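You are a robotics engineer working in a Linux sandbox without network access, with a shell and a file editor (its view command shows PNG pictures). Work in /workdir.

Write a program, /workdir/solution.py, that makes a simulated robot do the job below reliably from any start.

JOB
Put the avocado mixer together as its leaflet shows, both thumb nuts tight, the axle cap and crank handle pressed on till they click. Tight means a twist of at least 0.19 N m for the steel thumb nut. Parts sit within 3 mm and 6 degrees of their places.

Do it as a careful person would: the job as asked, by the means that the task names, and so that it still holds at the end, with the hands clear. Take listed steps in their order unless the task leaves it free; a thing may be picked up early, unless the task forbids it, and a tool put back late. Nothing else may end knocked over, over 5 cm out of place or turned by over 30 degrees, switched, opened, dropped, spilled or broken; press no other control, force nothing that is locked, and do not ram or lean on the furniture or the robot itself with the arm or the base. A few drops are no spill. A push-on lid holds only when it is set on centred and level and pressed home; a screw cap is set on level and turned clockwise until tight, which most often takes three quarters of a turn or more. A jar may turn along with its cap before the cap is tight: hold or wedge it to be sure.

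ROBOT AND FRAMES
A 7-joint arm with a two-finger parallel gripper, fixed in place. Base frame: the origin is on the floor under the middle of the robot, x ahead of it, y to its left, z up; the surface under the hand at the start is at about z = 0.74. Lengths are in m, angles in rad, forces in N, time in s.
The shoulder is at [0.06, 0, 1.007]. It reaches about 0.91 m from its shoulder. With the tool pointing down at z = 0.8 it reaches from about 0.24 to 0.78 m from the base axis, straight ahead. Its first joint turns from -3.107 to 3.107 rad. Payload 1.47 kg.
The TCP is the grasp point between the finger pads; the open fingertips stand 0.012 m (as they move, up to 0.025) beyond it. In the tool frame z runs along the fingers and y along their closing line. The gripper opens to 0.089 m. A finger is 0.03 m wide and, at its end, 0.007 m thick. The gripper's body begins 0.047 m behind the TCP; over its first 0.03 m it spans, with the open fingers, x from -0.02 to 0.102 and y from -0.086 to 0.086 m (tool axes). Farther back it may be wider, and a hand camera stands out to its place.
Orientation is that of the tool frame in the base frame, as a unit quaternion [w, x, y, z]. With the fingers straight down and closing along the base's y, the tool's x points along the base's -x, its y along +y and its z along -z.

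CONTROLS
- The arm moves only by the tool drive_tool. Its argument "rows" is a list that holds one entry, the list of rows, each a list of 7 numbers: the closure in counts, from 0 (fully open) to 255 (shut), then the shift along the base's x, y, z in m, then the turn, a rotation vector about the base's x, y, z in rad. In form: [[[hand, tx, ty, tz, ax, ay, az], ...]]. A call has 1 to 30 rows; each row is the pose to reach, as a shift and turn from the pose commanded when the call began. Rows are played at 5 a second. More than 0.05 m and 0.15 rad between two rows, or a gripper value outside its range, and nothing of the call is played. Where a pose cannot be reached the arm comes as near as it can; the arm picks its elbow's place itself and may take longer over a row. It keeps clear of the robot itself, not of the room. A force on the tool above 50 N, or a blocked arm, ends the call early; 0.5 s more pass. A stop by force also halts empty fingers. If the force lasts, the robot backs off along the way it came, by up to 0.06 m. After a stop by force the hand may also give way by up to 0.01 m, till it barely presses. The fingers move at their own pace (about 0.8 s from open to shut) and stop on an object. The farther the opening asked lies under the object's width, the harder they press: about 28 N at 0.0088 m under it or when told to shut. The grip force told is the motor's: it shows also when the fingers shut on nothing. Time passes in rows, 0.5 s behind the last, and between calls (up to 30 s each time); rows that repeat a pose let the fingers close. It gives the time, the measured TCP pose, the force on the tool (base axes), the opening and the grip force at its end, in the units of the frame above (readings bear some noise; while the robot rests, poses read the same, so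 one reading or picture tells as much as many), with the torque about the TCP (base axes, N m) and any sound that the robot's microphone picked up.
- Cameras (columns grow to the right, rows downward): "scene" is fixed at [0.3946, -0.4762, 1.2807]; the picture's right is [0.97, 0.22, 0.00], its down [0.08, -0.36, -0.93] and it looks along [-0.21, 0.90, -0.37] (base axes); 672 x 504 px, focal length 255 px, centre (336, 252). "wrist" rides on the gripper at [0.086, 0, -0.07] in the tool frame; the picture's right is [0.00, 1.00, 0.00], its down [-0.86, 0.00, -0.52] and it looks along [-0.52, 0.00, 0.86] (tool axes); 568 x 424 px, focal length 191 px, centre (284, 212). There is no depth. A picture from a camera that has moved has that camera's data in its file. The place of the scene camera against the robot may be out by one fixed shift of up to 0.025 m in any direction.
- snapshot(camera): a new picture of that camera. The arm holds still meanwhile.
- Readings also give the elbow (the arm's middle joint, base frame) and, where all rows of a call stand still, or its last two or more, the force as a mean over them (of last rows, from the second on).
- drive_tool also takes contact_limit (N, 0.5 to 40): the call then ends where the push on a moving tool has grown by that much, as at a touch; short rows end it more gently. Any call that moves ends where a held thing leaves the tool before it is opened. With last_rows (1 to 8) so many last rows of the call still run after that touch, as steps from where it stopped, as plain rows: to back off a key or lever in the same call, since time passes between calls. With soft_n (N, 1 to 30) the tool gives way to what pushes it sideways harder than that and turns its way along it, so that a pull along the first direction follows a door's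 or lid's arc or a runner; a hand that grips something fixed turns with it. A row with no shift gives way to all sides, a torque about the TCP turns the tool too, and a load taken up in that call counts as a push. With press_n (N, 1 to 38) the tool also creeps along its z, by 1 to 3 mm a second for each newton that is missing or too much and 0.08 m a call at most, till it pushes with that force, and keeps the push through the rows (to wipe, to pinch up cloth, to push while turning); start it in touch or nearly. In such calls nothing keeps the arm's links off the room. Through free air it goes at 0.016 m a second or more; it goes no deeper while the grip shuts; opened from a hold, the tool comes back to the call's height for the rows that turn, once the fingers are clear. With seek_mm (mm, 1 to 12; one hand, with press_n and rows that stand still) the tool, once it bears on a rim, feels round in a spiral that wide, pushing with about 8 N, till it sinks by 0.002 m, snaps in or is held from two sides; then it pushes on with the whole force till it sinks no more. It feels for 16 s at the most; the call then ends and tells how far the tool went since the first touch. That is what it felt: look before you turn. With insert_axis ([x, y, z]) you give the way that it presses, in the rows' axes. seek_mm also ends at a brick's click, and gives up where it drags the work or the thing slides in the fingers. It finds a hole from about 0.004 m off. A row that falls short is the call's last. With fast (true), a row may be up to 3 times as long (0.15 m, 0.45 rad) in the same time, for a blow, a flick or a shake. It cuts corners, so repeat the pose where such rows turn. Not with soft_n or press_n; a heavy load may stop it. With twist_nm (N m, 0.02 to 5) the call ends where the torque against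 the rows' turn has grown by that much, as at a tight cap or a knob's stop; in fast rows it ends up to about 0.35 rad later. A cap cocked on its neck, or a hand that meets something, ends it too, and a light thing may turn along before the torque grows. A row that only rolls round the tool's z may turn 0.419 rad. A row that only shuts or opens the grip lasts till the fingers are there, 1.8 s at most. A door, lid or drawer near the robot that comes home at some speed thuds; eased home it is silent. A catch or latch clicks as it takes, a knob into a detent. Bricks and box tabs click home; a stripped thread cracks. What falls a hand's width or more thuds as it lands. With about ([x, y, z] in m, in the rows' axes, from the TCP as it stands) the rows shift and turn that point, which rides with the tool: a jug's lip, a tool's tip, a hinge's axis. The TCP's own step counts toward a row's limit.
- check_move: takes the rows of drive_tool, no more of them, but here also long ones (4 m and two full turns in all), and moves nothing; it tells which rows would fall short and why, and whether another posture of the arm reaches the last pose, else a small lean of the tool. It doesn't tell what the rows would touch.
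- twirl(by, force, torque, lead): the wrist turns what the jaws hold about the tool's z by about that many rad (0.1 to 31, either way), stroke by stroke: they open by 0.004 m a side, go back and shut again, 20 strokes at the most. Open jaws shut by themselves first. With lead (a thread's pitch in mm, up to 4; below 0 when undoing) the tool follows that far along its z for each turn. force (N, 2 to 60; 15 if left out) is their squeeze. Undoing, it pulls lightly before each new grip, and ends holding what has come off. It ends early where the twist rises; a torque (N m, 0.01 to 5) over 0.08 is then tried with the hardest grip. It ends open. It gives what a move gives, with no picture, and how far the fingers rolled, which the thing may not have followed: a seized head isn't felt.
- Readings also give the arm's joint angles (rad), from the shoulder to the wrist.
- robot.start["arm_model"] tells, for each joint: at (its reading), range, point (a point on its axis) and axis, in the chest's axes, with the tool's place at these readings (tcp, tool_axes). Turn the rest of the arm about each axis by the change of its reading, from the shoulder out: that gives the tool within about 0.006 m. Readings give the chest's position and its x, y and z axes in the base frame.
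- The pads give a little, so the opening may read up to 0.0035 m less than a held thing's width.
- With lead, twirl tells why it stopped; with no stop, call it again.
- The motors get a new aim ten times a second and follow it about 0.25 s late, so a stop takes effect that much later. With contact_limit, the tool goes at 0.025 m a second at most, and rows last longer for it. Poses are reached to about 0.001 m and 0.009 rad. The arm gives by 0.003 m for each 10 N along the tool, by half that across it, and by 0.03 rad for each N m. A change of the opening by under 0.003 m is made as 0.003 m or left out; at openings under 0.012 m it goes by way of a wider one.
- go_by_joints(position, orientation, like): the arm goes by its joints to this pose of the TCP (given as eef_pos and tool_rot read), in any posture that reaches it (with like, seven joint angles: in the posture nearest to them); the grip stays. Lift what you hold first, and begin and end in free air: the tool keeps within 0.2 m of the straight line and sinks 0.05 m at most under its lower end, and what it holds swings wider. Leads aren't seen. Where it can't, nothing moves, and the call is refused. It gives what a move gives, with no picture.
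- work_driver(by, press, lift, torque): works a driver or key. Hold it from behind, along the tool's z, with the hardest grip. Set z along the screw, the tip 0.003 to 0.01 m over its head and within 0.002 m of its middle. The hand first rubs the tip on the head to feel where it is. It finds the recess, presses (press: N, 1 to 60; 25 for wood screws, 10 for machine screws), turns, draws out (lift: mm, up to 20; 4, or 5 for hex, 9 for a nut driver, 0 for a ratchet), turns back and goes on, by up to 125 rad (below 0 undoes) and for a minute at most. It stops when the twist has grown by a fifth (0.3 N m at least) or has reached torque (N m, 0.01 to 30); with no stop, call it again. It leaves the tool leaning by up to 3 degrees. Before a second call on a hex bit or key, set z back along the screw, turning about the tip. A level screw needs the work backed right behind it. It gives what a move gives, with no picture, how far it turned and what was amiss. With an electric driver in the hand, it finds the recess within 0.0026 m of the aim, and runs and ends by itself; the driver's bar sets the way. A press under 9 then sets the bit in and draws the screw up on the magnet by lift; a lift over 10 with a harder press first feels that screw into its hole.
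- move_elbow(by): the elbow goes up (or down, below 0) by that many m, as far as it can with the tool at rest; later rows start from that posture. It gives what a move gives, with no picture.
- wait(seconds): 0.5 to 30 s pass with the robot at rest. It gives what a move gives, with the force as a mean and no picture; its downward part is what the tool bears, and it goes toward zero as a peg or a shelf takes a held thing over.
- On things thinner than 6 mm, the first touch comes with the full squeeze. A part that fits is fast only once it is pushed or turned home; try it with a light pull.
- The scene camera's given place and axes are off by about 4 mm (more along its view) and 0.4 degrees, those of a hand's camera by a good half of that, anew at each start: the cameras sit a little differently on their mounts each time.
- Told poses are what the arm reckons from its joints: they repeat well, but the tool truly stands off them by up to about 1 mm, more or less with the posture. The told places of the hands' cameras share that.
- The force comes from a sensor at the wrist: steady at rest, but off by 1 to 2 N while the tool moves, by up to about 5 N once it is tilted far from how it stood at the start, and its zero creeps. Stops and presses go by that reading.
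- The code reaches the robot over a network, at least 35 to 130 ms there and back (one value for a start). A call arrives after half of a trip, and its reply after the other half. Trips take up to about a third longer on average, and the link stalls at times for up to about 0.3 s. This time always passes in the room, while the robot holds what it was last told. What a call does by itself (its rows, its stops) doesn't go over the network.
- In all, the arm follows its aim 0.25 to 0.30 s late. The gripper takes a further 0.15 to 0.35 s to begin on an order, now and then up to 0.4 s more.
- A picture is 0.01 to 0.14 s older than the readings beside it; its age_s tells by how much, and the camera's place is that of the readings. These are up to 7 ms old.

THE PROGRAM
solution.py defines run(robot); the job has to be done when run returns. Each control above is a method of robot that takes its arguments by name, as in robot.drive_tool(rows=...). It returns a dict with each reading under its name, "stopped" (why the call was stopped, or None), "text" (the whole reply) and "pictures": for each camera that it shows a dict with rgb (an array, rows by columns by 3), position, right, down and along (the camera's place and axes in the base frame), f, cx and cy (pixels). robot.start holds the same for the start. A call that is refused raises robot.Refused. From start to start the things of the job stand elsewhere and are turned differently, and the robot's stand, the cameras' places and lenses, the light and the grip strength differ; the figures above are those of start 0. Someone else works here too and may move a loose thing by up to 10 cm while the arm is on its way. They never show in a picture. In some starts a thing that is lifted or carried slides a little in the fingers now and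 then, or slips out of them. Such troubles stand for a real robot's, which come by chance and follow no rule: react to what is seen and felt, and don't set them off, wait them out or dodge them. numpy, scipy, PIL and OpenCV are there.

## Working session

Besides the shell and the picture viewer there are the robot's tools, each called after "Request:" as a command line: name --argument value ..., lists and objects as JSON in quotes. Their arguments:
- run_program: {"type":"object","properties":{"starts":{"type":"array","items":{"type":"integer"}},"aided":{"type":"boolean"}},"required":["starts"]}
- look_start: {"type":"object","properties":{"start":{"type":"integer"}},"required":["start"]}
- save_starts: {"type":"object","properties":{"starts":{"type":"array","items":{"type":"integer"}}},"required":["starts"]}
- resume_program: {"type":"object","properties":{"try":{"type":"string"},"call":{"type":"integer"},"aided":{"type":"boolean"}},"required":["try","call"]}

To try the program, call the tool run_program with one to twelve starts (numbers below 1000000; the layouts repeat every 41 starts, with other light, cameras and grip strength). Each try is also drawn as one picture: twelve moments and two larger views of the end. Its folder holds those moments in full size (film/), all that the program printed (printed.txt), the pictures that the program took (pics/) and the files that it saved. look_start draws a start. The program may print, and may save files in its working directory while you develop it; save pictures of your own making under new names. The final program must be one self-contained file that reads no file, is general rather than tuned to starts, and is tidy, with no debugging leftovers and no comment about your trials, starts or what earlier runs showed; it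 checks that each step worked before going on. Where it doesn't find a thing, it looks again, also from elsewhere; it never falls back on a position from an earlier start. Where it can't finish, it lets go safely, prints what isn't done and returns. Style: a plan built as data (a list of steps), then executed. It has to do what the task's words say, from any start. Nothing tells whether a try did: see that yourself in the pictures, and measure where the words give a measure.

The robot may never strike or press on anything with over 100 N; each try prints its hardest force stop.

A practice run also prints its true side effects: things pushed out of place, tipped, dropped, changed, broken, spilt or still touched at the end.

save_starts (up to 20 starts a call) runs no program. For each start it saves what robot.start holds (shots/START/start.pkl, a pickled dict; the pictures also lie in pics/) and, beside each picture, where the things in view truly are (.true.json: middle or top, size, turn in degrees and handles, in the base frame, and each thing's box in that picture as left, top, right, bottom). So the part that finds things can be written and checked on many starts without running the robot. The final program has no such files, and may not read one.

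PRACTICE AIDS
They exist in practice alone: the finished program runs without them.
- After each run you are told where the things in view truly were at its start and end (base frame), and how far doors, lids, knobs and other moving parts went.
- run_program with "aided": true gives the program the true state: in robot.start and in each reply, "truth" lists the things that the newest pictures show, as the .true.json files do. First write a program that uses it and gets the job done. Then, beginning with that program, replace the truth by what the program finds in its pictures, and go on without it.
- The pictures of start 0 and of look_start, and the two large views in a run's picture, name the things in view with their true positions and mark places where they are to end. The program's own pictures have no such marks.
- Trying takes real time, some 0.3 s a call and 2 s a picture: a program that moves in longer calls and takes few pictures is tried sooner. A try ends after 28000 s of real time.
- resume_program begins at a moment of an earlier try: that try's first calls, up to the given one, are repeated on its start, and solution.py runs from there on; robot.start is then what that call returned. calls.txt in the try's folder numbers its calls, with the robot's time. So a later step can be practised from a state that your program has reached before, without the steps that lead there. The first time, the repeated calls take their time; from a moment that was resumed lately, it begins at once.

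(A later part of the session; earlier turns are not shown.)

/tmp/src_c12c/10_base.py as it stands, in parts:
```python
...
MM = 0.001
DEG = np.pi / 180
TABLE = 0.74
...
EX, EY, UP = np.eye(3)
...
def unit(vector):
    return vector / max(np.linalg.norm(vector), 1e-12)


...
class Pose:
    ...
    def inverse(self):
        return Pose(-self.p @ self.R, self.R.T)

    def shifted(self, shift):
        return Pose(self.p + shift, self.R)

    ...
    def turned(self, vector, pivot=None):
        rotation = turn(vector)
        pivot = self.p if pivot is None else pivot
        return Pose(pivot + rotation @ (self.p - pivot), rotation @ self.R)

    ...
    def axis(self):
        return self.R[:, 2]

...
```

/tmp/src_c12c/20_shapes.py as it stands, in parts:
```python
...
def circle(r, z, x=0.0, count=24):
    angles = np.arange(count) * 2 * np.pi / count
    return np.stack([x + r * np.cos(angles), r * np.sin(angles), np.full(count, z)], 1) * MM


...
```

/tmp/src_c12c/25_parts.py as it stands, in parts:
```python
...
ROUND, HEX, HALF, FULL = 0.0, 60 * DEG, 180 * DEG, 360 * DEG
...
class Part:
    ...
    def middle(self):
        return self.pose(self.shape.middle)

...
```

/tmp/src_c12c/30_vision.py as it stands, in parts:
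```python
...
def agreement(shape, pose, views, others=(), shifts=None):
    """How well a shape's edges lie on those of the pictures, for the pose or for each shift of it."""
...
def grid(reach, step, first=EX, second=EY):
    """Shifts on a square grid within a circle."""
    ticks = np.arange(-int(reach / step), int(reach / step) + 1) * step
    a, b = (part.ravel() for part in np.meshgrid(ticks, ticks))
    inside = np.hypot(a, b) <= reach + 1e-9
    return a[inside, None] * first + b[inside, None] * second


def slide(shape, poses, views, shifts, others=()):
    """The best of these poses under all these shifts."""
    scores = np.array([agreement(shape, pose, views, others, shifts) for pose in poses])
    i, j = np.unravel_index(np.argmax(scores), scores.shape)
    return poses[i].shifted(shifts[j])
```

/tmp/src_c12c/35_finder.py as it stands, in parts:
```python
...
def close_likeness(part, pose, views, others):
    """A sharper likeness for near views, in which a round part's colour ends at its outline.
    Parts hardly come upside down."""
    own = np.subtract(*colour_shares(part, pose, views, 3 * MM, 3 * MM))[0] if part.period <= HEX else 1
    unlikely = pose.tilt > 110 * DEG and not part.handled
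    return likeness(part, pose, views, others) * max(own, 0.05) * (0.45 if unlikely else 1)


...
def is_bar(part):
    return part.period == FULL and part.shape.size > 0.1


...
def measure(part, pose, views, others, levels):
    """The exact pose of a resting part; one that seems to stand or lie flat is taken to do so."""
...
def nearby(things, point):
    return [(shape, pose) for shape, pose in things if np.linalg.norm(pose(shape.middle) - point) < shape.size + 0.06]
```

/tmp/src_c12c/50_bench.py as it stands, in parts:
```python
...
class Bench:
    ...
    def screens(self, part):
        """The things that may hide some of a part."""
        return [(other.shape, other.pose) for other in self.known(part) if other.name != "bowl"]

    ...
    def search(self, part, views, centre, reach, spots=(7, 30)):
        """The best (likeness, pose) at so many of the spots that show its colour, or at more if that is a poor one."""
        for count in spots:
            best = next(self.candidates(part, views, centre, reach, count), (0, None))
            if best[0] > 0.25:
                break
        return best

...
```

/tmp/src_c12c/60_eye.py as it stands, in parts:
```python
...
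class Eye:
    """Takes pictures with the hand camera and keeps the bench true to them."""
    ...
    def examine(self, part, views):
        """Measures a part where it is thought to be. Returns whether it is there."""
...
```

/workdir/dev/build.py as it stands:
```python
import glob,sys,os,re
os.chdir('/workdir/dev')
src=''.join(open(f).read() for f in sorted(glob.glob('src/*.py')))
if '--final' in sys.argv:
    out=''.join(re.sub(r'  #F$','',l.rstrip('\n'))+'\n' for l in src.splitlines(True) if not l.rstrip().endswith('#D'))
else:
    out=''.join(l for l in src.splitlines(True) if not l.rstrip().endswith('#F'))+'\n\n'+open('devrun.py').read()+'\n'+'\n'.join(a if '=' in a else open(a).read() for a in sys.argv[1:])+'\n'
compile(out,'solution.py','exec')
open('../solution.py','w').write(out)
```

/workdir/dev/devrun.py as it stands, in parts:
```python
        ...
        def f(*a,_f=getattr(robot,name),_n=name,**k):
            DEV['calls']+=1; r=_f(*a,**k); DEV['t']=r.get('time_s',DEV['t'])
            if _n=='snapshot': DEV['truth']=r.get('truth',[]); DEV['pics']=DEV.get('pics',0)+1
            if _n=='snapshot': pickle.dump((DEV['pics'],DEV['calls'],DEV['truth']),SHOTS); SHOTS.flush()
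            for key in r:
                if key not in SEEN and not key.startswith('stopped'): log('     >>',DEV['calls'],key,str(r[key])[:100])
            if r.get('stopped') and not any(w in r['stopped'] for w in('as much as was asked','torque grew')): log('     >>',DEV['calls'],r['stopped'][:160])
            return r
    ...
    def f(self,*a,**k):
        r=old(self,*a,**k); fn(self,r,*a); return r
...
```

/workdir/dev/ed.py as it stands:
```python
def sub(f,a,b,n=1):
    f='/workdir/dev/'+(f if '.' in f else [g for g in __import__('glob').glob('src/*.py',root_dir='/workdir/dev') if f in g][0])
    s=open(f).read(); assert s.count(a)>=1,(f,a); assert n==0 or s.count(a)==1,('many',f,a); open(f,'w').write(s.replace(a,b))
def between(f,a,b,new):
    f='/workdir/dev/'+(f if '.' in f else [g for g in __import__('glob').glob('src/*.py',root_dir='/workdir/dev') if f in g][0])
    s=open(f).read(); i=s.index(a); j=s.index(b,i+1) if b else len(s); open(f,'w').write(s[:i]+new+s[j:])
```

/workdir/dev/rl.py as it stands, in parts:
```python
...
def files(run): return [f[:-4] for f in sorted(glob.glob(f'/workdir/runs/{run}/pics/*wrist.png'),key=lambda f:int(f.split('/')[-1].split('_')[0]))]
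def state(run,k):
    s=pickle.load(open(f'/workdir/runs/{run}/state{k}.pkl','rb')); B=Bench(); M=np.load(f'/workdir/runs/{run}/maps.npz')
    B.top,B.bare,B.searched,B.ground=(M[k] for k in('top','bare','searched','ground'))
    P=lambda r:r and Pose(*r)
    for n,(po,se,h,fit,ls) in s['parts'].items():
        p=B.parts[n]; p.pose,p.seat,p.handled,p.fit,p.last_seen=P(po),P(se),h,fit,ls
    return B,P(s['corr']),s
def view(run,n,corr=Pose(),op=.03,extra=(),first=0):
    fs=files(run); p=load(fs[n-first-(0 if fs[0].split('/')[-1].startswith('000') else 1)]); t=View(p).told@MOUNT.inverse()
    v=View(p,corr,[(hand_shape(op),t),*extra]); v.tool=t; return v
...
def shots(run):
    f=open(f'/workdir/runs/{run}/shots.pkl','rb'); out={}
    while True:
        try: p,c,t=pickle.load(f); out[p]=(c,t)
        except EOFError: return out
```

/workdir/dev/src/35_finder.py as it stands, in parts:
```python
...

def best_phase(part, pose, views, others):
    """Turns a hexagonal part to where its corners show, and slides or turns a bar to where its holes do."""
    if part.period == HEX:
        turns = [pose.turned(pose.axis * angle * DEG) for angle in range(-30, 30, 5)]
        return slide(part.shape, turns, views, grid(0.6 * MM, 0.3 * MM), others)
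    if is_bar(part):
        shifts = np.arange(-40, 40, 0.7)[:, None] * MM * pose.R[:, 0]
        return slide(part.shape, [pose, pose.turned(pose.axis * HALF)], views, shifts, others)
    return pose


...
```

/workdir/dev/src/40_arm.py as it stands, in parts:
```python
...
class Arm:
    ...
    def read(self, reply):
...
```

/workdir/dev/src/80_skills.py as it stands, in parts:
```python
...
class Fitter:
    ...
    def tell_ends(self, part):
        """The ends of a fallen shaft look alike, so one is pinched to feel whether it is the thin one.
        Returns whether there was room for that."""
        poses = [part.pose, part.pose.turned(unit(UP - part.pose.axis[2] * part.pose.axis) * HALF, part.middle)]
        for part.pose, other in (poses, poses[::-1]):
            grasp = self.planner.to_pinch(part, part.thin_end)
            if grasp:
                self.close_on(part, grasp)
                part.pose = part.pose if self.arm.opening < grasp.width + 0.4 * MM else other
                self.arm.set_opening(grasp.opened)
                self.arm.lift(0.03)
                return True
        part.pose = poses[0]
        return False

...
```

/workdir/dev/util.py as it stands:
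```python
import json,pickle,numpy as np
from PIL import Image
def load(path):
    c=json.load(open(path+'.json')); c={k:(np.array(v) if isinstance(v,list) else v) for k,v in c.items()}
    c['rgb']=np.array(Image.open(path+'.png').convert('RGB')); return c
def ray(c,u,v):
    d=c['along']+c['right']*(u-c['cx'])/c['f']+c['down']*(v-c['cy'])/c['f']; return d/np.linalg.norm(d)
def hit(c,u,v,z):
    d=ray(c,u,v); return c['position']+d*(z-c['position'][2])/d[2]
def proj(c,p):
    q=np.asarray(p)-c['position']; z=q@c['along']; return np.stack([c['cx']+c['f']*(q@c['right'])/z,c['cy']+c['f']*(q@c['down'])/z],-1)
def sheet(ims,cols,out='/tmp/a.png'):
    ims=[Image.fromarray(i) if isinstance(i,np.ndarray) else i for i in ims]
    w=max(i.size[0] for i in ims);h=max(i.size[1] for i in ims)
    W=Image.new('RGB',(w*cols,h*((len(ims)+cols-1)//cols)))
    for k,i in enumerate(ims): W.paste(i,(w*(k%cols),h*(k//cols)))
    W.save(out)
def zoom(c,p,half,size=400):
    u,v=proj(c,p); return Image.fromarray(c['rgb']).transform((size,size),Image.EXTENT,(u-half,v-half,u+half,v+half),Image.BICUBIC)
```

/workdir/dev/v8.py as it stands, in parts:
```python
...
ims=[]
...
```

```bash
cd /workdir/dev; cat rl.py pv.py q14.py ed.py; grep -n "crank axle" -A200 ../runs/058_start124/log.txt | sed -n 1,110p | cut -c1-170
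```

```text
# helpers for looking at a run's pictures: pic(run,n) is the n-th snapshot (p-number in the log)
from tf import *
def files(run): return [f[:-4] for f in sorted(glob.glob(f'/workdir/runs/{run}/pics/*wrist.png'),key=lambda f:int(f.split('/')[-1].split('_')[0]))]
def state(run,k):
    s=pickle.load(open(f'/workdir/runs/{run}/state{k}.pkl','rb')); B=Bench(); M=np.load(f'/workdir/runs/{run}/maps.npz')
    B.top,B.bare,B.searched,B.ground=(M[k] for k in('top','bare','searched','ground'))
    P=lambda r:r and Pose(*r)
    for n,(po,se,h,fit,ls) in s['parts'].items():
        p=B.parts[n]; p.pose,p.seat,p.handled,p.fit,p.last_seen=P(po),P(se),h,fit,ls
    return B,P(s['corr']),s
def view(run,n,corr=Pose(),op=.03,extra=(),first=0):
    fs=files(run); p=load(fs[n-first-(0 if fs[0].split('/')[-1].startswith('000') else 1)]); t=View(p).told@MOUNT.inverse()
    v=View(p,corr,[(hand_shape(op),t),*extra]); v.tool=t; return v
def room_pic(B,extra=()):
    im=np.zeros(B.top.shape+(3,),np.uint8); im[B.top]=(70,70,70); im[B.bare]=(90,120,200); im[B.ground>TABLE+.001]=(200,120,60); im[B.ground>TABLE+.03]=(255,60,60)
    im[covered(B.bulks())>0]=(60,200,60)
    for r in (.25,.64,.7,.8): cv2.circle(im,WORLD.cells(SHOULDER)[::-1].tolist(),int(r/WORLD.step),(255,255,255),1)
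    return im[420:,420:][::-1,::-1]
def shots(run):
    f=open(f'/workdir/runs/{run}/shots.pkl','rb'); out={}
    while True:
        try: p,c,t=pickle.load(f); out[p]=(c,t)
        except EOFError: return out
# pv.py RUN FIRSTPIC n n n : crops of the run's pictures (FIRSTPIC = p-number of the first snapshot in the folder)
from rl import *
run,first,*ks=sys.argv[1:]; fs=[f for f in files(run) if not f.split('/')[-1].startswith('000')]
ims=[cv2.imread(fs[int(k)-int(first)]+'.png')[20:330,104:464] for k in ks]
while len(ims)%3: ims.append(ims[0]*0)
cv2.imwrite('/tmp/a.png',np.vstack([np.hstack(ims[i:i+3]) for i in range(0,len(ims),3)]))
from rl import *
run='048_start103'; B,c,s=state(run,6); part=B.parts['crank axle']; part.handled=True
eye=Eye.__new__(Eye); eye.bench=B
views=[view(run,n,c,0) for n in (68,69)]
sc,part.pose=B.search(part,views,np.array([.589,.241,.76]),.03); eye.examine(part,views)
fs=[f for f in files(run) if not f.split('/')[-1].startswith('000')]; ims=[]
for n in (68,69,70,73,76,103):
    v=view(run,n,c,0); im=cv2.imread(fs[n-1]+'.png'); K=5
    q=v.pose.inverse()(part.pose(np.array([[0,0,0],[0,0,.091]]))); px=q[:,:2]/q[:,2:]*v.f+v.centre
    m=px.mean(0).astype(int); x0,y0=np.clip(m-45,0,[568-90,424-90]); cr=cv2.resize(im[y0:y0+90,x0:x0+90],None,fx=4,fy=4,interpolation=cv2.INTER_CUBIC)
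    for p,col in zip(px,((0,0,255),(255,0,255))): cv2.circle(cr,((p-[x0,y0]+.5)*4).astype(int).tolist(),4,col,1)
    ims.append(cr); print(n,v.pose.p.round(3),fs[n-1][-12:])
cv2.imwrite('/tmp/a.png',np.vstack([np.hstack(ims[:3]),np.hstack(ims[3:])]))
def sub(f,a,b,n=1):
    f='/workdir/dev/'+(f if '.' in f else [g for g in __import__('glob').glob('src/*.py',root_dir='/workdir/dev') if f in g][0])
    s=open(f).read(); assert s.count(a)>=1,(f,a); assert n==0 or s.count(a)==1,('many',f,a); open(f,'w').write(s.replace(a,b))
def between(f,a,b,new):
    f='/workdir/dev/'+(f if '.' in f else [g for g in __import__('glob').glob('src/*.py',root_dir='/workdir/dev') if f in g][0])
    s=open(f).read(); i=s.index(a); j=s.index(b,i+1) if b else len(s); open(f,'w').write(s[:i]+new+s[j:])
125:== 6 crank axle call 233 t=432 cpu=52
126-   located c237 p65 [0.641 0.042 0.792] r 0.58 fit 0.55 
127:   plan crank axle 7 0.4 pitch 0 8.66 [ 0.  0. 70.] roll -28 64
128-   there? 0.48 of 0.48, fit 0.55 [0. 0. 0.]
129-   picked w 8.6 [-0.1  0.  -0.3] [ 0.  -0.2 -0.3]
130-     >> 243 stopped in row 10: the held thing left the tool; the commanded pose is now the measured one
131-  TROUBLE it slipped out of the fingers
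132:   search crank axle 0.66
133-   located c253 p70 [0.589 0.207 0.744] r 0.57 fit 0.54 
134:   plan crank axle 4 inf
135:   plan crank axle 4 5.6 pitch -90 6 [ 0.   0.  88.5] roll 80 80
136-   there? 0.44 of 0.50, fit 0.54 [-0.8  7.2  0. ]
137-   picked w 0.0 [ 0.3 -0.  -1.9] [ 0.2 -0.2 -0.1]
138-  TROUBLE the fingers did not close on it as they should
139:   search crank axle 0.64
140-   located c263 p73 [0.589 0.21  0.744] r 0.57 fit 0.51 
141:   plan crank axle 4 inf
142:   plan crank axle 4 5.8 pitch 90 6 [ 0.   0.  88.5] roll -99 -99
143-   there? 0.51 of 0.55, fit 0.51 [0.8 6.4 0. ]
144-   picked w 0.0 [-0.1  0.  -1.9] [ 0.4 -1.1 -0.2]
145-  TROUBLE the fingers did not close on it as they should
146:   search crank axle 0.61
147-   located c277 p78 [0.588 0.212 0.744] r 0.57 fit 0.51 
148:   plan crank axle 4 inf
149:   plan crank axle 4 14.8 pitch -90 6 [ 0.   0.  88.5] roll 80 80
150-   there? 0.50 of 0.50, fit 0.51 [-0.8  2.4  0. ]
151-  TROUBLE the fingers met something on their way down
152:   search crank axle 0.60
153-   located c285 p81 [0.589 0.207 0.744] r 0.57 fit 0.50 
154:   plan crank axle 4 8.7 pitch 90 6 [ 0.   0.  88.5] roll -100 -100
155-   there? 0.52 of 0.52, fit 0.50 [1.6 0.  0. ]
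156-   picked w 0.0 [ 0.4  0.  -1.5] [ 0.1  0.  -0.2]
157-  TROUBLE the fingers did not close on it as they should
158:   search crank axle 0.30
159-   located c299 p86 [0.588 0.226 0.745] r 0.57 fit 0.49 
160:   plan crank axle 4 inf
161:   plan crank axle 4 18.7 pitch 90 6 [ 0.   0.  88.5] roll -102 -102
162-   there? 0.49 of 0.59, fit 0.49 [-2.4 -7.2 -0. ]
163-  TROUBLE it has been moved
164:   search crank axle 0.42
165-   located c306 p89 [0.586 0.222 0.745] r 0.57 fit 0.56 
166:   plan crank axle 4 19.9 pitch -90 6 [ 0.   0.  88.5] roll 79 79
167-   there? 0.51 of 0.53, fit 0.56 [ 0.8 -6.4  0. ]
168-  TROUBLE the fingers met something on their way down
169:   search crank axle 0.60
170-   located c314 p92 [0.586 0.215 0.745] r 0.57 fit 0.57 
171:   plan crank axle 4 19.9 pitch 90 6 [ 0.   0.  88.5] roll -101 -101
172-   there? 0.60 of 0.60, fit 0.57 [0.8 0.8 0. ]
173-  TROUBLE the fingers met something on their way down
174:   search crank axle 0.43
175-   located c326 p97 [0.588 0.198 0.745] r 0.56 fit 0.41 
176:   plan crank axle 4 21.0 pitch 125 6 [ 0.   0.  88.6] roll 72 72
177-   there? 0.47 of 0.52, fit 0.41 [-0.8  7.2  0. ]
178-   picked w 10.1 [-0.3  0.   0.3] [-4.4 -1.9  2.1]
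179-  TROUBLE the fingers did not close on it as they should
180:   search crank axle 0.55
181-   located c336 p100 [0.58  0.213 0.745] r 0.56 fit 0.50 
182:   plan crank axle 4 inf
183:   plan crank axle 4 22.9 pitch -90 6 [ 0.   0.  88.5] roll 77 77
184-   there? 0.39 of 0.49, fit 0.50 [ 4.  -1.6  0. ]
185-  TROUBLE it has been moved
186:   search crank axle 0.43
187-   located c343 p103 [0.582 0.222 0.744] r 0.57 fit 0.52 
188:   plan crank axle 4 23.0 pitch -90 6 [ 0.   0.  88.5] roll 76 76
189-   there? 0.55 of 0.55, fit 0.52 [0. 0. 0.]
190-  TROUBLE the fingers met something on their way down
191:   search crank axle 0.43
192-   located c351 p106 [0.582 0.222 0.744] r 0.57 fit 0.52 
193:   plan crank axle 4 23.1 pitch 90 6 [ 0.   0.  88.5] roll -104 -104
194-   there? 0.55 of 0.56, fit 0.52 [-0.8 -4.  -0. ]
195-  TROUBLE the fingers met something on their way down
```

```bash
cd /workdir/dev; cp -r src /tmp/src_c13_start; cat > q15.py <<'E'
from rl import *
run='058_start124'; B,c,s=state(run,6); part=B.parts['crank axle']; part.handled=True
eye=Eye.__new__(Eye); eye.bench=B
fs=[f for f in files(run) if not f.split('/')[-1].startswith('000')]; ims=[]
for pair in ((69,70),(72,73),(77,78),(85,86)):
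    views=[view(run,n,c,0) for n in pair]
    part.pose=None
    sc,part.pose=B.search(part,views,np.array([.589,.21,.76]),.03); eye.examine(part,views)
    print(pair,part.middle.round(4),part.pose.axis.round(2),'%.2f'%part.fit)
    for n,v in zip(pair,views):
        im=cv2.imread(fs[n-1]+'.png')
        q=v.pose.inverse()(part.pose(np.array([[0,0,0],[0,0,.091]]))); px=q[:,:2]/q[:,2:]*v.f+v.centre
        m=px.mean(0).astype(int); x0,y0=np.clip(m-65,0,[568-130,424-130]); cr=cv2.resize(im[y0:y0+130,x0:x0+130],None,fx=3,fy=3,interpolation=cv2.INTER_CUBIC)
        for p,col in zip(px,((0,0,255),(255,0,255))): cv2.circle(cr,((p-[x0,y0]+.5)*3).astype(int).tolist(),4,col,1)
        ims.append(cr)
cv2.imwrite('/tmp/a.png',np.vstack([np.hstack(ims[0::2]),np.hstack(ims[1::2])]))
E
python q15.py
```

```text
   search crank axle 0.65
(69, 70) [0.588  0.2157 0.7444] [-0.12  0.99 -0.  ] 0.57
   search crank axle 0.69
(72, 73) [0.588  0.2159 0.7444] [-0.13  0.99  0.  ] 0.58
   search crank axle 0.46
(77, 78) [0.5879 0.2172 0.7448] [-0.06  1.    0.  ] 0.44
   search crank axle 0.55
(85, 86) [0.5887 0.2159 0.7448] [-0.11  0.99  0.  ] 0.51
```

View /tmp/a.png

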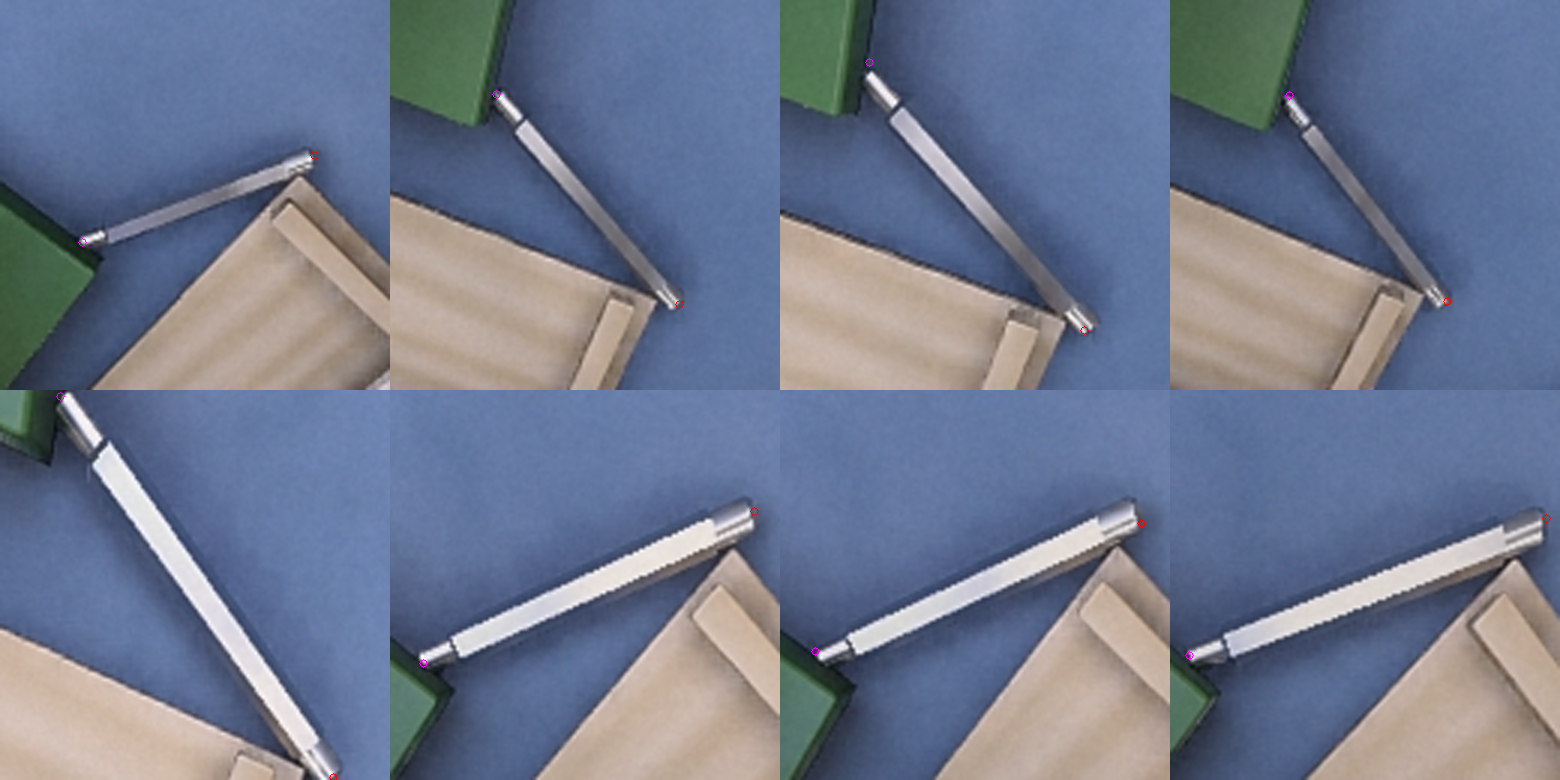

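```bash
cd /workdir/dev; sed -n '/^def agreement/,/^def calibrate/p' src/30_vision.py | head -120; grep -l "plan crank axle 4 " ../runs/*/log.txt
```

```text
def agreement(shape, pose, views, others=(), shifts=None):
    """How well a shape's edges lie on those of the pictures, for the pose or for each shift of it."""
    moves = np.zeros((1, 3)) if shifts is None else shifts
    total, count = np.zeros(len(moves)), 1e-9
    for view in views:
        points, normals, weights = view.edges(shape, pose, others)
        if len(points):
            total += view.contrast(view.pixels(pose(points) + moves[:, None]), normals) @ weights
            count += weights.sum()
    return total[0] / count if shifts is None else total / count


def pulls(view, shape, pose, others, reach):
    """For each visible edge point: its place, the pixels it gains per metre, the pixels it lacks, and its weight."""
    points, normals, weights = view.edges(shape, pose, others)
    world = pose(points)
    if not len(points):
        return world, world, weights, weights
    pixels = view.pixels(world)
    gaps, trust = view.nearest_edges(pixels, normals, reach)
    rates = np.stack([((view.pixels(world + 1e-5 * e) - pixels) * normals).sum(1) / 1e-5 for e in np.eye(3)], 1)
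    return world, rates, gaps, trust * weights


def robust_step(equations, gone, reach):
    """The step that closes the gaps, held back towards the first guess and heedless of strays."""
    rows, gaps, trust = (np.concatenate(column) for column in zip(*equations))
    step = np.zeros(len(gone))
    for _ in range(4):
        weights = trust / (1 + ((gaps - rows @ step) / (0.35 * reach)) ** 2)
        step = np.linalg.solve(rows.T * weights @ rows + np.eye(len(gone)), rows.T @ (weights * gaps) - gone)
    return step


def refine(shape, pose, views, spread, others=(), pivot=None, axes=np.eye(3), reaches=(4, 3, 2, 1.5, 1.5)):
    """Pulls a pose onto the pictures' edges. spread: how far it may shift along (mm) and turn about (deg) the axes."""
    pivot = shape.middle if pivot is None else pivot
    basis = np.kron(np.eye(2), axes) * spread * np.repeat([MM, DEG], 3)
    gone = np.zeros(6)
    for reach in reaches:
        centre = pose(pivot)
        equations = []
        for view in views:
            world, rates, gaps, trust = pulls(view, shape, pose, others, reach)
            equations.append((np.hstack([rates, np.cross(world - centre, rates)]) @ basis, gaps, trust))
        step = robust_step(equations, gone, reach)
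        gone += step
        move = basis @ step
        pose = pose.turned(move[3:], centre).shifted(move[:3])
    return pose


def calibrate(things, views):
../runs/042_start38/log.txt
../runs/044_start72/log.txt
../runs/046_start35/log.txt
../runs/046_start72/log.txt
../runs/046_start77/log.txt
../runs/046_start81/log.txt
../runs/048_start103/log.txt
../runs/049_start103/log.txt
../runs/050_start90/log.txt
../runs/058_start124/log.txt
```

```bash
cd /workdir/dev; cat > e_tmp.py <<'E'
from ed import *
between('finder','def best_phase','    if part.period == HEX:','''def end_over_end(part, pose):
    """The pose of a lying part with its ends exchanged."""
    return pose.turned(unit(UP - pose.axis[2] * pose.axis) * HALF, pose(part.shape.middle))


def best_phase(part, pose, views, others):
    """Slides a fallen shaft to where its ends show, turns a hexagonal part to where its corners do,
    and slides or turns a bar to where its holes do."""
    if part.home and abs(pose.axis[2]) < 0.5:
        shifts = np.arange(-20, 20, 0.5)[:, None] * MM * pose.axis
        pose = slide(part.shape, [pose, end_over_end(part, pose)], views, shifts, others)
''')
sub('skills','''        poses = [part.pose, part.pose.turned(unit(UP - part.pose.axis[2] * part.pose.axis) * HALF, part.middle)]
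''','''        if any(np.linalg.norm(failed.p - part.middle) < 0.07 for failed in part.failed):
            return False
        poses = [part.pose, end_over_end(part, part.pose)]
''')
sub('skills','''        Returns whether there was room for that."""
        if any(''','''        Returns whether there was room for that; a spot where a grasp has failed has none."""
        if any(''')
E
python e_tmp.py; python build.py; head -5 tf.py; for r in 042_start38 044_start72 046_start35 046_start72 046_start77 046_start81 048_start103 049_start103 050_start90; do echo $r $(ls ../runs/$r/pics | grep -c wrist.png) $(grep -m1 resumed ../runs/$r/log.txt) $(ls ../runs/$r/state*.pkl | wc -l); grep -B1 -A4 "plan crank axle 4 " ../runs/$r/log.txt | grep -E "located|picked w" | cut -c1-100 | head -6; done
```

```text
from util import *
import glob,cv2,sys,time
exec(''.join(open(f).read() for f in sorted(glob.glob('src/*.py'))))
from dimfit import overlay
def log(*a): print(*a)
042_start38 13 resumed /workdir/runs/041_start38/state6.pkl 2
   located c298 p80 [0.559 0.261 0.745] r 0.56 fit 0.46 ERR [-0.6 -0.9  0.9] tilt 90/90 dyaw -24.6
   picked w 5.5 [-0.7  0.  -0.3] [-0.3  0.1  0.5]
044_start72 127 7
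   located c279 p75 [0.482 0.336 0.745] r 0.54 fit 0.53 
   located c286 p78 [0.483 0.334 0.744] r 0.54 fit 0.46 
   picked w 7.7 [-0.4 -0.   0.4] [0.8 0.3 0.6]
   located c317 p90 [0.482 0.335 0.745] r 0.54 fit 0.54 
   picked w 0.0 [-0.5  0.   2.4] [ 0.2 -0.   2.5]
   located c331 p95 [0.489 0.343 0.745] r 0.55 fit 0.57 
046_start35 149 8
   located c465 p139 [0.34  0.463 0.745] r 0.54 fit 0.49 ERR [-0.9  0.5  0.8] tilt 90/90 dyaw 0.0
   picked w 8.2 [-0.4  0.  -2. ] [-0.  -0.8  0.7]
   located c484 p143 [0.347 0.487 0.745] r 0.57 fit 0.47 ERR [ 0.  -1.5  0.8] tilt 90/90 dyaw -1.0
   picked w 8.2 [-0.  -0.  -1.9] [-0.2 -0.8  1.1]
046_start72 123 8
   located c493 p114 [0.493 0.232 0.752] r 0.49 fit 0.60 ERR [-0.1  1.4 -0.6] tilt 78/80 dyaw -6.0
   picked w 0.0 [-0.4  0.   0.1] [0.7 0.1 2.9]
   located c503 p117 [0.494 0.232 0.753] r 0.49 fit 0.43 ERR [0.5 1.2 1.2] tilt 82/80 dyaw 29.4
   picked w 5.6 [ 0.1 -0.   0.1] [0.5 0.2 0.6]
046_start77 127 8
   located c379 p104 [ 0.491 -0.315  0.744] r 0.53 fit 0.56 ERR [0.1 0.  0.4] tilt 90/90 dyaw 0.2
   picked w 8.0 [ 0.2  0.  -2. ] [ 0.  -0.1  0.6]
   located c398 p108 [ 0.511 -0.315  0.745] r 0.55 fit 0.48 ERR [ 0.2 -1.5  1. ] tilt 90/90 dyaw 0.1
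   located c406 p111 [ 0.512 -0.314  0.745] r 0.55 fit 0.52 ERR [ 1.2 -0.8  1. ] tilt 90/90 dyaw -0.
   picked w 8.0 [-0.  -0.  -2.5] [ 0.  -0.2  0.6]
   located c429 p117 [ 0.533 -0.281  0.745] r 0.55 fit 0.55 ERR [-0.3 -0.8  1. ] tilt 90/90 dyaw -0.
046_start81 176 8
   located c473 p170 [ 0.664 -0.021  0.744] r 0.60 fit 0.55 ERR [-1.  -0.5  0.4] tilt 90/90 dyaw 0.2
   picked w 8.2 [-0.3  0.  -2.3] [-0.4 -0.2 -0.4]
048_start103 184 7
   located c242 p69 [0.589 0.241 0.76 ] r 0.58 fit 0.65 
   picked w 0.0 [-0.  -0.  -0.1] [0.3 0.3 0.2]
   located c253 p72 [0.589 0.241 0.76 ] r 0.58 fit 0.65 
   located c261 p75 [0.589 0.241 0.761] r 0.58 fit 0.64 
   picked w 0.0 [-0.7  0.  -0. ] [0.3 0.3 0.1]
   located c317 p99 [0.589 0.241 0.761] r 0.58 fit 0.65 
049_start103 23 resumed /workdir/runs/048_start103/state6.pkl 3
   located c230 p66 [0.589 0.24  0.762] r 0.58 fit 0.67 
   picked w 0.0 [-0.5  0.   0.2] [ 0.  -0.5  2.2]
   located c241 p69 [0.596 0.241 0.761] r 0.59 fit 0.66 
   picked w 9.9 [ 0.5 -0.  -1.6] [0.2 0.4 0.6]
   located c257 p72 [0.485 0.013 0.745] r 0.43 fit 0.50 
   picked w 6.1 [-0.6 -0.  -2.6] [0.2 0.4 0.3]
050_start90 298 17
   located c224 p65 [0.571 0.234 0.759] r 0.56 fit 0.62 
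   picked w 7.9 [-0.4 -0.   0.2] [-0.   0.2  0.2]
   located c244 p69 [0.673 0.142 0.745] r 0.63 fit 0.51 
   picked w 7.9 [-0.2 -0.  -1.4] [ 0.3 -0.2  0. ]
```

```bash
cd /workdir/dev; cat > q16.py <<'E'
from rl import *
import re
log=lambda *a:None
cases=[('058_start124',(70,73,78,81,86,89,92)),('044_start72',(75,78,90,95)),('046_start35',(139,143)),('046_start72',(114,117)),('046_start77',(104,108,111,117)),('046_start81',(170,)),('048_start103',(69,72,75)),('050_start90',(65,69))]
rng=np.random.default_rng(0)
for run,ps in cases:
    B,c,s=state(run,6); part=B.parts['crank axle']; part.handled=True
    L=open(f'/workdir/runs/{run}/log.txt').read()
    try: S=shots(run)
    except: S={}
    for p in ps:
        spot=np.array(re.search(r'located c\d+ p%d \[([^\]]*)\]'%p,L).group(1).split(),float)
        views=[view(run,n,c,0) for n in (p-1,p)]
        part.pose=None
        sc,pose=B.search(part,views,spot,.02)
        if not pose: print(run,p,'none'); continue
        others=nearby(B.screens(part),spot); res=[]
        for d,fl in ((-10,0),(-6,1),(0,0),(6,0),(12,1)):
            q=(end_over_end(part,pose) if fl else pose).shifted(pose.axis*d*MM)
            q=measure(part,q,views,others,[TABLE,*part.ledges]); res.append(q)
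        best=max(res,key=lambda q:close_likeness(part,q,views,others))
        sh=np.arange(-4,4,.5)[:,None]*MM*best.axis
        a=[max(agreement(part.shape,e.turned(e.axis*t*DEG),views,others,sh).max() for t in range(-30,30,10)) for e in (best,end_over_end(part,best))]
        print(run,p,'axis',best.axis.round(1),'off vs online %.1f'%((best(part.shape.middle)-spot)@best.axis/MM),[('%+.0f'%(q.axis@best.axis),round(float((q(part.shape.middle)-best(part.shape.middle))@best.axis/MM),1)) for q in res],'%.2f %.2f'%tuple(a))
E
python q16.py 2>&1 | cut -c1-200
```

```text
058_start124 70 axis [-0.1  1.  -0. ] off vs online 8.2 [('+1', 0.0), ('+1', 0.6), ('+1', 0.7), ('+1', 0.6), ('-1', -0.1)] 0.57 0.55
058_start124 73 axis [-0.1  1.   0. ] off vs online 6.0 [('+1', -0.0), ('+1', 0.0), ('+1', 0.0), ('+1', 0.0), ('+1', 0.0)] 0.57 0.56
058_start124 78 axis [-0.1  1.  -0. ] off vs online 5.0 [('+1', 0.0), ('+1', 0.0), ('+1', 0.0), ('+1', 0.0), ('-1', -1.0)] 0.55 0.53
058_start124 81 axis [ 0.1 -1.  -0. ] off vs online -8.2 [('-1', -0.9), ('+1', 0.0), ('+1', 0.0), ('-1', -1.0), ('+1', 0.0)] 0.55 0.55
058_start124 86 axis [-0.1  1.   0. ] off vs online -9.9 [('+1', -0.0), ('+1', -0.0), ('+1', -0.0), ('+1', 0.0), ('-1', -0.8)] 0.56 0.56
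058_start124 89 axis [ 0.1 -1.  -0. ] off vs online 7.2 [('-1', -1.0), ('-1', -1.0), ('-1', -1.0), ('-1', -1.0), ('+1', 0.0)] 0.57 0.58
058_start124 92 axis [-0.1  1.   0. ] off vs online 0.6 [('+1', -0.0), ('+1', 0.0), ('+1', 0.0), ('+1', -0.0), ('-1', 0.5)] 0.56 0.54
044_start72 75 axis [0.5 0.9 0. ] off vs online 0.3 [('+1', -9.8), ('-1', -0.9), ('+1', 0.0), ('+1', 0.0), ('-1', -0.9)] 0.53 0.54
044_start72 78 axis [ 0.5  0.9 -0. ] off vs online 1.2 [('+1', -10.0), ('+1', 0.0), ('+1', 0.2), ('+1', 0.2), ('-1', 0.8)] 0.53 0.53
044_start72 90 axis [0.5 0.9 0. ] off vs online 1.7 [('+1', -2.1), ('-1', -3.1), ('+1', 0.0), ('+1', -0.0), ('-1', -3.1)] 0.56 0.55
044_start72 95 axis [0.5 0.9 0. ] off vs online -9.7 [('+1', 0.0), ('-1', -0.8), ('+1', 0.0), ('+1', 0.0), ('-1', -0.8)] 0.60 0.58
046_start35 139 axis [-0.1  1.  -0. ] off vs online -0.3 [('+1', 0.0), ('-1', -1.1), ('+1', 0.0), ('-1', -1.1), ('-1', 8.7)] 0.54 0.53
046_start35 143 axis [ 0.9 -0.5  0. ] off vs online -0.7 [('+1', -0.0), ('+1', -0.0), ('+1', -0.0), ('+1', 0.0), ('-1', 0.2)] 0.51 0.49
046_start72 114 axis [0.4 0.9 0. ] off vs online -1.2 [('+1', -8.1), ('-1', 1.2), ('+1', 0.0), ('+1', 0.2), ('-1', 9.3)] 0.47 0.47
046_start72 117 axis [-0.3 -0.9 -0. ] off vs online 0.5 [('-1', -2.1), ('+1', 0.0), ('-1', -1.7), ('-1', -1.8), ('-1', -2.3)] 0.43 0.42
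046_start77 104 axis [1. 0. 0.] off vs online 0.1 [('-1', -1.0), ('-1', -1.0), ('-1', -1.0), ('-1', -1.0), ('+1', 0.0)] 0.56 0.55
046_start77 108 axis [-0.9 -0.5 -0. ] off vs online 0.5 [('+1', -0.0), ('+1', -0.0), ('+1', -0.0), ('+1', -0.0), ('+1', 0.0)] 0.53 0.51
046_start77 111 axis [-0.9 -0.5 -0. ] off vs online -8.6 [('+1', 0.0), ('+1', 10.5), ('+1', 10.5), ('+1', 10.6), ('-1', 5.7)] 0.46 0.42
046_start77 117 axis [-1. -0. -0.] off vs online 1.2 [('+1', -0.0), ('-1', 0.1), ('+1', -0.0), ('+1', 0.0), ('-1', -0.7)] 0.52 0.53
046_start81 170 axis [-0.9 -0.5 -0. ] off vs online 0.5 [('+1', 0.0), ('-1', -0.9), ('+1', 0.0), ('+1', -0.0), ('-1', -0.9)] 0.55 0.54
048_start103 69 axis [-0.1  0.9  0.4] off vs online 0.3 [('+1', -0.0), ('-1', -0.7), ('+1', 0.0), ('+1', -0.0), ('-1', -0.6)] 0.65 0.63
048_start103 72 axis [-0.1  0.9  0.4] off vs online 0.0 [('+1', 0.0), ('-1', -0.8), ('+1', 0.0), ('+1', 0.0), ('-1', -0.8)] 0.65 0.63
048_start103 75 axis [ 0.1 -0.9 -0.4] off vs online 0.9 [('-1', -1.0), ('+1', 0.1), ('-1', -0.9), ('-1', -0.8), ('+1', 0.0)] 0.61 0.60
050_start90 65 axis [-0.4  0.9 -0. ] off vs online 1.2 [('+1', -0.5), ('-1', -0.9), ('+1', 0.0), ('+1', -0.5), ('-1', -1.0)] 0.63 0.64
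050_start90 69 axis [ 0.  1. -0.] off vs online -0.3 [('-1', -1.0), ('+1', 0.0), ('-1', -1.0), ('-1', -1.0), ('-1', -1.0)] 0.51 0.52
```

```bash
cd /workdir/dev; sed -n '/^def slide/,/^def /p' src/30_vision.py; cat > e_tmp.py <<'E'
from ed import *
between('finder','def best_phase','    if is_bar(part):\n        shifts = np.arange(-40','''def best_phase(part, pose, views, others):
    """Turns a hexagonal part to where its corners show, slides a fallen shaft to where its ends do,
    and slides or turns a bar to where its holes do."""
    if part.period == HEX:
        turns = [pose.turned(pose.axis * angle * DEG) for angle in range(-30, 30, 5)]
        pose = slide(part.shape, turns, views, grid(0.6 * MM, 0.3 * MM), others)
    if part.home and abs(pose.axis[2]) < 0.5:
        shifts = np.arange(-20, 20, 0.5)[:, None] * MM * pose.axis
        return slide(part.shape, [pose], views, shifts, others)
''')
E
python e_tmp.py; python q16.py 2>&1 | cut -c1-200
```

```text
def slide(shape, poses, views, shifts, others=()):
    """The best of these poses under all these shifts."""
    scores = np.array([agreement(shape, pose, views, others, shifts) for pose in poses])
    i, j = np.unravel_index(np.argmax(scores), scores.shape)
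    return poses[i].shifted(shifts[j])
058_start124 70 axis [-0.1  1.  -0. ] off vs online 8.8 [('+1', -0.6), ('-1', -0.7), ('+1', 0.1), ('+1', 0.0), ('-1', -0.7)] 0.57 0.55
058_start124 73 axis [-0.1  1.   0. ] off vs online 6.0 [('+1', -0.0), ('-1', -1.1), ('+1', 0.0), ('+1', 0.0), ('-1', -1.1)] 0.57 0.56
058_start124 78 axis [-0.1  1.  -0. ] off vs online 5.0 [('+1', 0.0), ('-1', -1.0), ('+1', 0.0), ('+1', 0.0), ('-1', -1.0)] 0.55 0.53
058_start124 81 axis [ 0.1 -1.   0. ] off vs online -8.3 [('-1', 9.4), ('+1', 0.1), ('-1', -0.9), ('-1', -1.0), ('+1', 0.0)] 0.57 0.55
058_start124 86 axis [-0.1  1.   0. ] off vs online -9.9 [('+1', -0.0), ('-1', -1.0), ('+1', -0.0), ('+1', 0.0), ('-1', -0.6)] 0.56 0.56
058_start124 89 axis [ 0.1 -1.  -0. ] off vs online 7.2 [('-1', -1.0), ('+1', -0.0), ('-1', -1.0), ('-1', -1.0), ('+1', 0.0)] 0.57 0.58
058_start124 92 axis [-0.1  1.   0. ] off vs online 0.6 [('+1', 0.0), ('-1', -1.0), ('+1', -0.0), ('+1', -0.1), ('-1', 0.2)] 0.56 0.54
044_start72 75 axis [0.5 0.9 0. ] off vs online 0.3 [('+1', -9.8), ('-1', -0.9), ('+1', 0.0), ('+1', 0.0), ('-1', -0.9)] 0.53 0.54
044_start72 78 axis [-0.5 -0.9 -0. ] off vs online -0.5 [('-1', -0.9), ('+1', 0.0), ('-1', -1.0), ('-1', -0.9), ('+1', -1.6)] 0.53 0.52
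044_start72 90 axis [0.5 0.9 0. ] off vs online -0.5 [('+1', 0.0), ('-1', -1.0), ('+1', -0.0), ('+1', 2.1), ('-1', -1.0)] 0.56 0.55
044_start72 95 axis [0.5 0.9 0. ] off vs online -9.7 [('+1', 0.0), ('-1', -0.9), ('+1', 0.0), ('+1', 0.0), ('-1', -0.8)] 0.60 0.58
046_start35 139 axis [-0.1  1.  -0. ] off vs online -0.3 [('+1', 0.0), ('-1', -1.1), ('+1', 0.0), ('+1', 0.0), ('-1', 8.8)] 0.54 0.53
046_start35 143 axis [ 0.9 -0.5  0. ] off vs online -0.7 [('+1', -0.0), ('-1', -1.1), ('+1', -0.0), ('+1', 0.0), ('-1', 0.2)] 0.51 0.49
046_start72 114 axis [0.4 0.9 0. ] off vs online -1.1 [('+1', -8.1), ('-1', -8.9), ('+1', 0.0), ('+1', 0.0), ('-1', 9.2)] 0.47 0.47
046_start72 117 axis [-0.3 -0.9  0. ] off vs online 0.3 [('-1', -1.9), ('+1', 0.2), ('-1', -1.5), ('-1', -1.5), ('+1', 0.0)] 0.43 0.42
046_start77 104 axis [1. 0. 0.] off vs online 0.2 [('-1', -1.0), ('+1', 0.0), ('-1', -1.0), ('-1', -1.0), ('+1', 0.0)] 0.56 0.56
046_start77 108 axis [-0.9 -0.5 -0. ] off vs online 0.5 [('+1', 0.0), ('-1', -1.0), ('+1', -0.0), ('+1', 0.0), ('-1', -1.0)] 0.53 0.51
046_start77 111 axis [ 0.9  0.5 -0. ] off vs online -0.6 [('-1', 9.3), ('+1', 0.0), ('-1', -1.2), ('-1', -1.2), ('+1', 3.5)] 0.54 0.55
046_start77 117 axis [-1. -0. -0.] off vs online 1.2 [('+1', -0.0), ('-1', 0.1), ('+1', -0.0), ('+1', 0.0), ('-1', -0.8)] 0.52 0.53
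046_start81 170 axis [-0.9 -0.5 -0. ] off vs online 0.4 [('+1', 0.0), ('-1', -0.9), ('+1', 0.0), ('+1', 0.0), ('-1', -0.9)] 0.55 0.54
048_start103 69 axis [-0.1  0.9  0.4] off vs online 0.1 [('+1', 0.0), ('-1', -0.6), ('+1', 0.1), ('+1', 0.1), ('-1', -0.6)] 0.65 0.63
048_start103 72 axis [-0.1  0.9  0.4] off vs online 0.0 [('+1', 0.0), ('-1', -0.8), ('+1', -0.0), ('+1', 0.1), ('-1', -0.8)] 0.65 0.63
048_start103 75 axis [-0.1  0.9  0.4] off vs online 0.0 [('+1', 0.0), ('-1', -1.0), ('+1', -0.1), ('+1', 0.1), ('-1', -1.2)] 0.64 0.62
050_start90 65 axis [-0.4  0.9 -0. ] off vs online 1.2 [('+1', -0.5), ('-1', -0.9), ('+1', 0.0), ('+1', -0.5), ('-1', -1.0)] 0.63 0.64
050_start90 69 axis [ 0.  1. -0.] off vs online -0.3 [('-1', -1.0), ('+1', 0.0), ('-1', -1.0), ('-1', -1.0), ('+1', -0.0)] 0.51 0.52
```

```bash
cd /workdir/dev; sed -n 241,249p ../runs/058_start124/calls.txt | cut -c1-140; python build.py 'LOST=("058_start124/state6.pkl",(.6,.2,.9))' STOP=7 TRIES=5
```

```text
241 446.1 s drive_tool
242 447.9 s drive_tool
243 450.4 s drive_tool
244 452.0 s wait
245 453.6 s drive_tool
246 454.7 s drive_tool
247 454.7 s snapshot
248 457.6 s drive_tool
249 457.6 s snapshot
```

Request:
resume_program --try "058_start124" --call 245

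```text
start 124: the program ran to its end; ended at 626 s after 91 calls; force stops 0; side effects: none; picture: runs/059_start124/film.png
truly, at the start (base frame, m): mixer stand middle [0.644, 0.439, 0.831], turned -97.0 degrees; mixer bowl middle [0.461, 0.562, 0.778], turned 47.0 degrees; splash guard middle [0.754, 0.16, 0.751], turned -43.0 degrees; mashing paddle middle [0.291, 0.442, 0.82], turned -45.0 degrees; gear deck middle [0.538, 0.249, 0.756], turned -36.0 degrees; top plate middle [0.454, 0.2, 0.758], turned -56.0 degrees; short axle middle [0.608, 0.077, 0.772], turned -48.0 degrees; crank axle middle [0.64, 0.042, 0.791], turned -48.0 degrees; brass bushing middle [0.594, 0.024, 0.749], turned 138.0 degrees; small gear middle [0.208, 0.338, 0.75], turned -107.0 degrees; double gear middle [0.298, 0.546, 0.758], turned 64.0 degrees; drive gear middle [0.15, 0.466, 0.758], turned -179.0 degrees; spacer sleeve middle [0.652, -0.02, 0.759], turned -43.0 degrees; spacer sleeve middle [0.6, -0.053, 0.759], turned -142.0 degrees; crank arm middle [0.254, 0.263, 0.755], turned -60.0 degrees; steel thumb nut middle [0.374, 0.152, 0.747], turned -92.0 degrees
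truly, at the end (base frame, m): mixer stand middle [0.553, 0.385, 0.831], turned -54.0 degrees; mixer bowl middle [0.553, 0.384, 0.788], turned -39.0 degrees; splash guard middle [0.554, 0.384, 0.831], turned -29.0 degrees; mashing paddle middle [0.553, 0.384, 0.824], turned -54.0 degrees; gear deck middle [0.553, 0.385, 0.858], turned -54.0 degrees; top plate middle [0.454, 0.2, 0.758], turned -56.0 degrees; short axle middle [0.572, 0.359, 0.88], turned 6.0 degrees; crank axle middle [0.591, 0.333, 0.899], turned -127.0 degrees; brass bushing middle [0.552, 0.385, 0.863], turned 160.0 degrees; small gear middle [0.208, 0.338, 0.75], turned -107.0 degrees; double gear middle [0.298, 0.546, 0.758], turned 64.0 degrees; drive gear middle [0.15, 0.466, 0.758], turned -179.0 degrees; spacer sleeve middle [0.652, -0.02, 0.759], turned -43.0 degrees; spacer sleeve middle [0.6, -0.053, 0.759], turned -142.0 degrees; crank arm middle [0.254, 0.263, 0.755], turned -60.0 degrees; steel thumb nut middle [0.374, 0.152, 0.747], turned -92.0 degrees
[crank axle c244]   TROUBLE the fingers met something on their way down
[crank axle c252]   TROUBLE the fingers met something on their way down
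[crank axle c264]   TROUBLE the fingers met something on their way down
[crank axle c276]   TROUBLE it slipped out of the fingers
```

```bash
cd /workdir/dev; cut -c1-150 ../runs/059_start124/log.txt | head -70
```

```text
resumed /workdir/runs/058_start124/state6.pkl
== 6 crank axle call 233 t=432 cpu=1
   search crank axle 0.66
   located c241 p67 [0.588 0.215 0.744] r 0.57 fit 0.58 
   plan crank axle 4 inf
   plan crank axle 4 14.0 pitch -90 6 [ 0.   0.  88.5] roll 80 80
   there? 0.48 of 0.48, fit 0.58 [-0.8  0.8  0. ]
  TROUBLE the fingers met something on their way down
   search crank axle 0.62
   located c249 p70 [0.587 0.216 0.744] r 0.57 fit 0.54 
   plan crank axle 31 5.9 pitch -90 9.5 [ 0.   0.  42.5] roll -105 85
   there? 0.59 of 0.59, fit 0.54 [ 0.8 -0.8  0. ]
  TROUBLE the fingers met something on their way down
   search crank axle 0.62
   located c261 p75 [0.588 0.216 0.744] r 0.57 fit 0.55 
   plan crank axle 31 8.9 pitch -90 9.5 [ 0.   0.  42.5] roll -105 85
   there? 0.59 of 0.59, fit 0.55 [0. 0. 0.]
  TROUBLE the fingers met something on their way down
   search crank axle 0.67
   located c269 p78 [0.588 0.215 0.744] r 0.57 fit 0.59 
   plan crank axle 31 10.1 pitch 110 9.5 [ 0.   0.  46.7] roll 74 -105
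   there? 0.57 of 0.57, fit 0.59 [0. 0. 0.]
   picked w 10.1 [ 0.4 -0.  -0.2] [ 0.2  0.2 -0.2]
     >> 275 stopped in row 23: the held thing left the tool; the commanded pose is now the measured one
  TROUBLE it slipped out of the fingers
   search crank axle 0.79
   located c285 p83 [0.614 0.195 0.745] r 0.59 fit 0.52 
   plan crank axle 31 4.2 pitch -90 9.5 [ 0.  0. 20.] roll -48 83
   there? 0.43 of 0.43, fit 0.52 [ 0.8 -0.8  0. ]
   picked w 10.1 [ 0.2  0.  -2.1] [ 0.3  0.1 -0.2]
   search crank axle 0.77
   located c298 p86 [0.533 0.037 0.744] r 0.47 fit 0.50 
   plan crank axle 4 inf
   plan crank axle 4 6.6 pitch -90 6 [ 0.   0.  88.5] roll 92 92
   there? 0.41 of 0.41, fit 0.50 [-0.8 -0.8 -0. ]
   picked w 7.9 [-0.4  0.  -2.2] [ 0.1 -0.1 -0. ]
   plan crank axle 7 inf
   plan crank axle 13 15.8 pitch -45 9.5 [ 0.   0.  65.8] roll -98 79
   there? 0.54 of 0.54, fit 0.50 [ 0.  -0.8  0. ]
   picked w 10.1 [ 1.1 -0.  -0.8] [-0.  -0.4  0. ]
   hold 0.57 0.53 [0. 0. 0.] [-0.  3. -0.] 
   in hand c312 p89 
   stand stayed? 0.53 of 0.52
   gap 1.3 [ 0.2 -0.2] [ 0.2 -0.3  0.5] 
   wiggle [ 1.3 -2. ]
   stand jump 0.3 fit 0.51
   seated? 0.38 0.38 [-0.1 -0.2  0.8] [-0.1 -0.2  1.2] tilt 0.2
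   seat c324 p91  stand 
== 7 small gear call 324 t=626 cpu=23
```

```bash
cd /workdir/dev; cp -r src /tmp/src_c13a; python build.py --final; cd ..; cp solution.py /tmp/final_v2.py; wc solution.py; awk 'length>120' solution.py | head; grep -nE "log\(|dev_|#D|#F|truth|open\(" solution.py | head; python -m pyflakes solution.py 2>&1 | head; python - <<'E'
import ast,re
s=open('/workdir/solution.py').read(); t=ast.parse(s)
names=set()
for n in ast.walk(t):
    if isinstance(n,(ast.FunctionDef,ast.ClassDef)): names.add(n.name)
for n in t.body:
    if isinstance(n,ast.Assign):
        for x in ast.walk(n.targets[0]):
            if isinstance(x,ast.Name): names.add(x.id)
print([n for n in names if len(re.findall(r'\b'+n+r'\b',s))<2 and not n.startswith('__')])
E
```

```text
  2582  15747 127564 solution.py
437:    r, g, b = np.log(rgb + 6).transpose(2, 0, 1)
439:    bluish = (x - y < -0.28) & (x - y > -0.7) & (y > 0.1) & (b > np.log(80))
442:    light = light - (np.median(light[bluish]) if bluish.mean() > 0.02 else np.log(160))
python3.13: No module named pyflakes
[]
```

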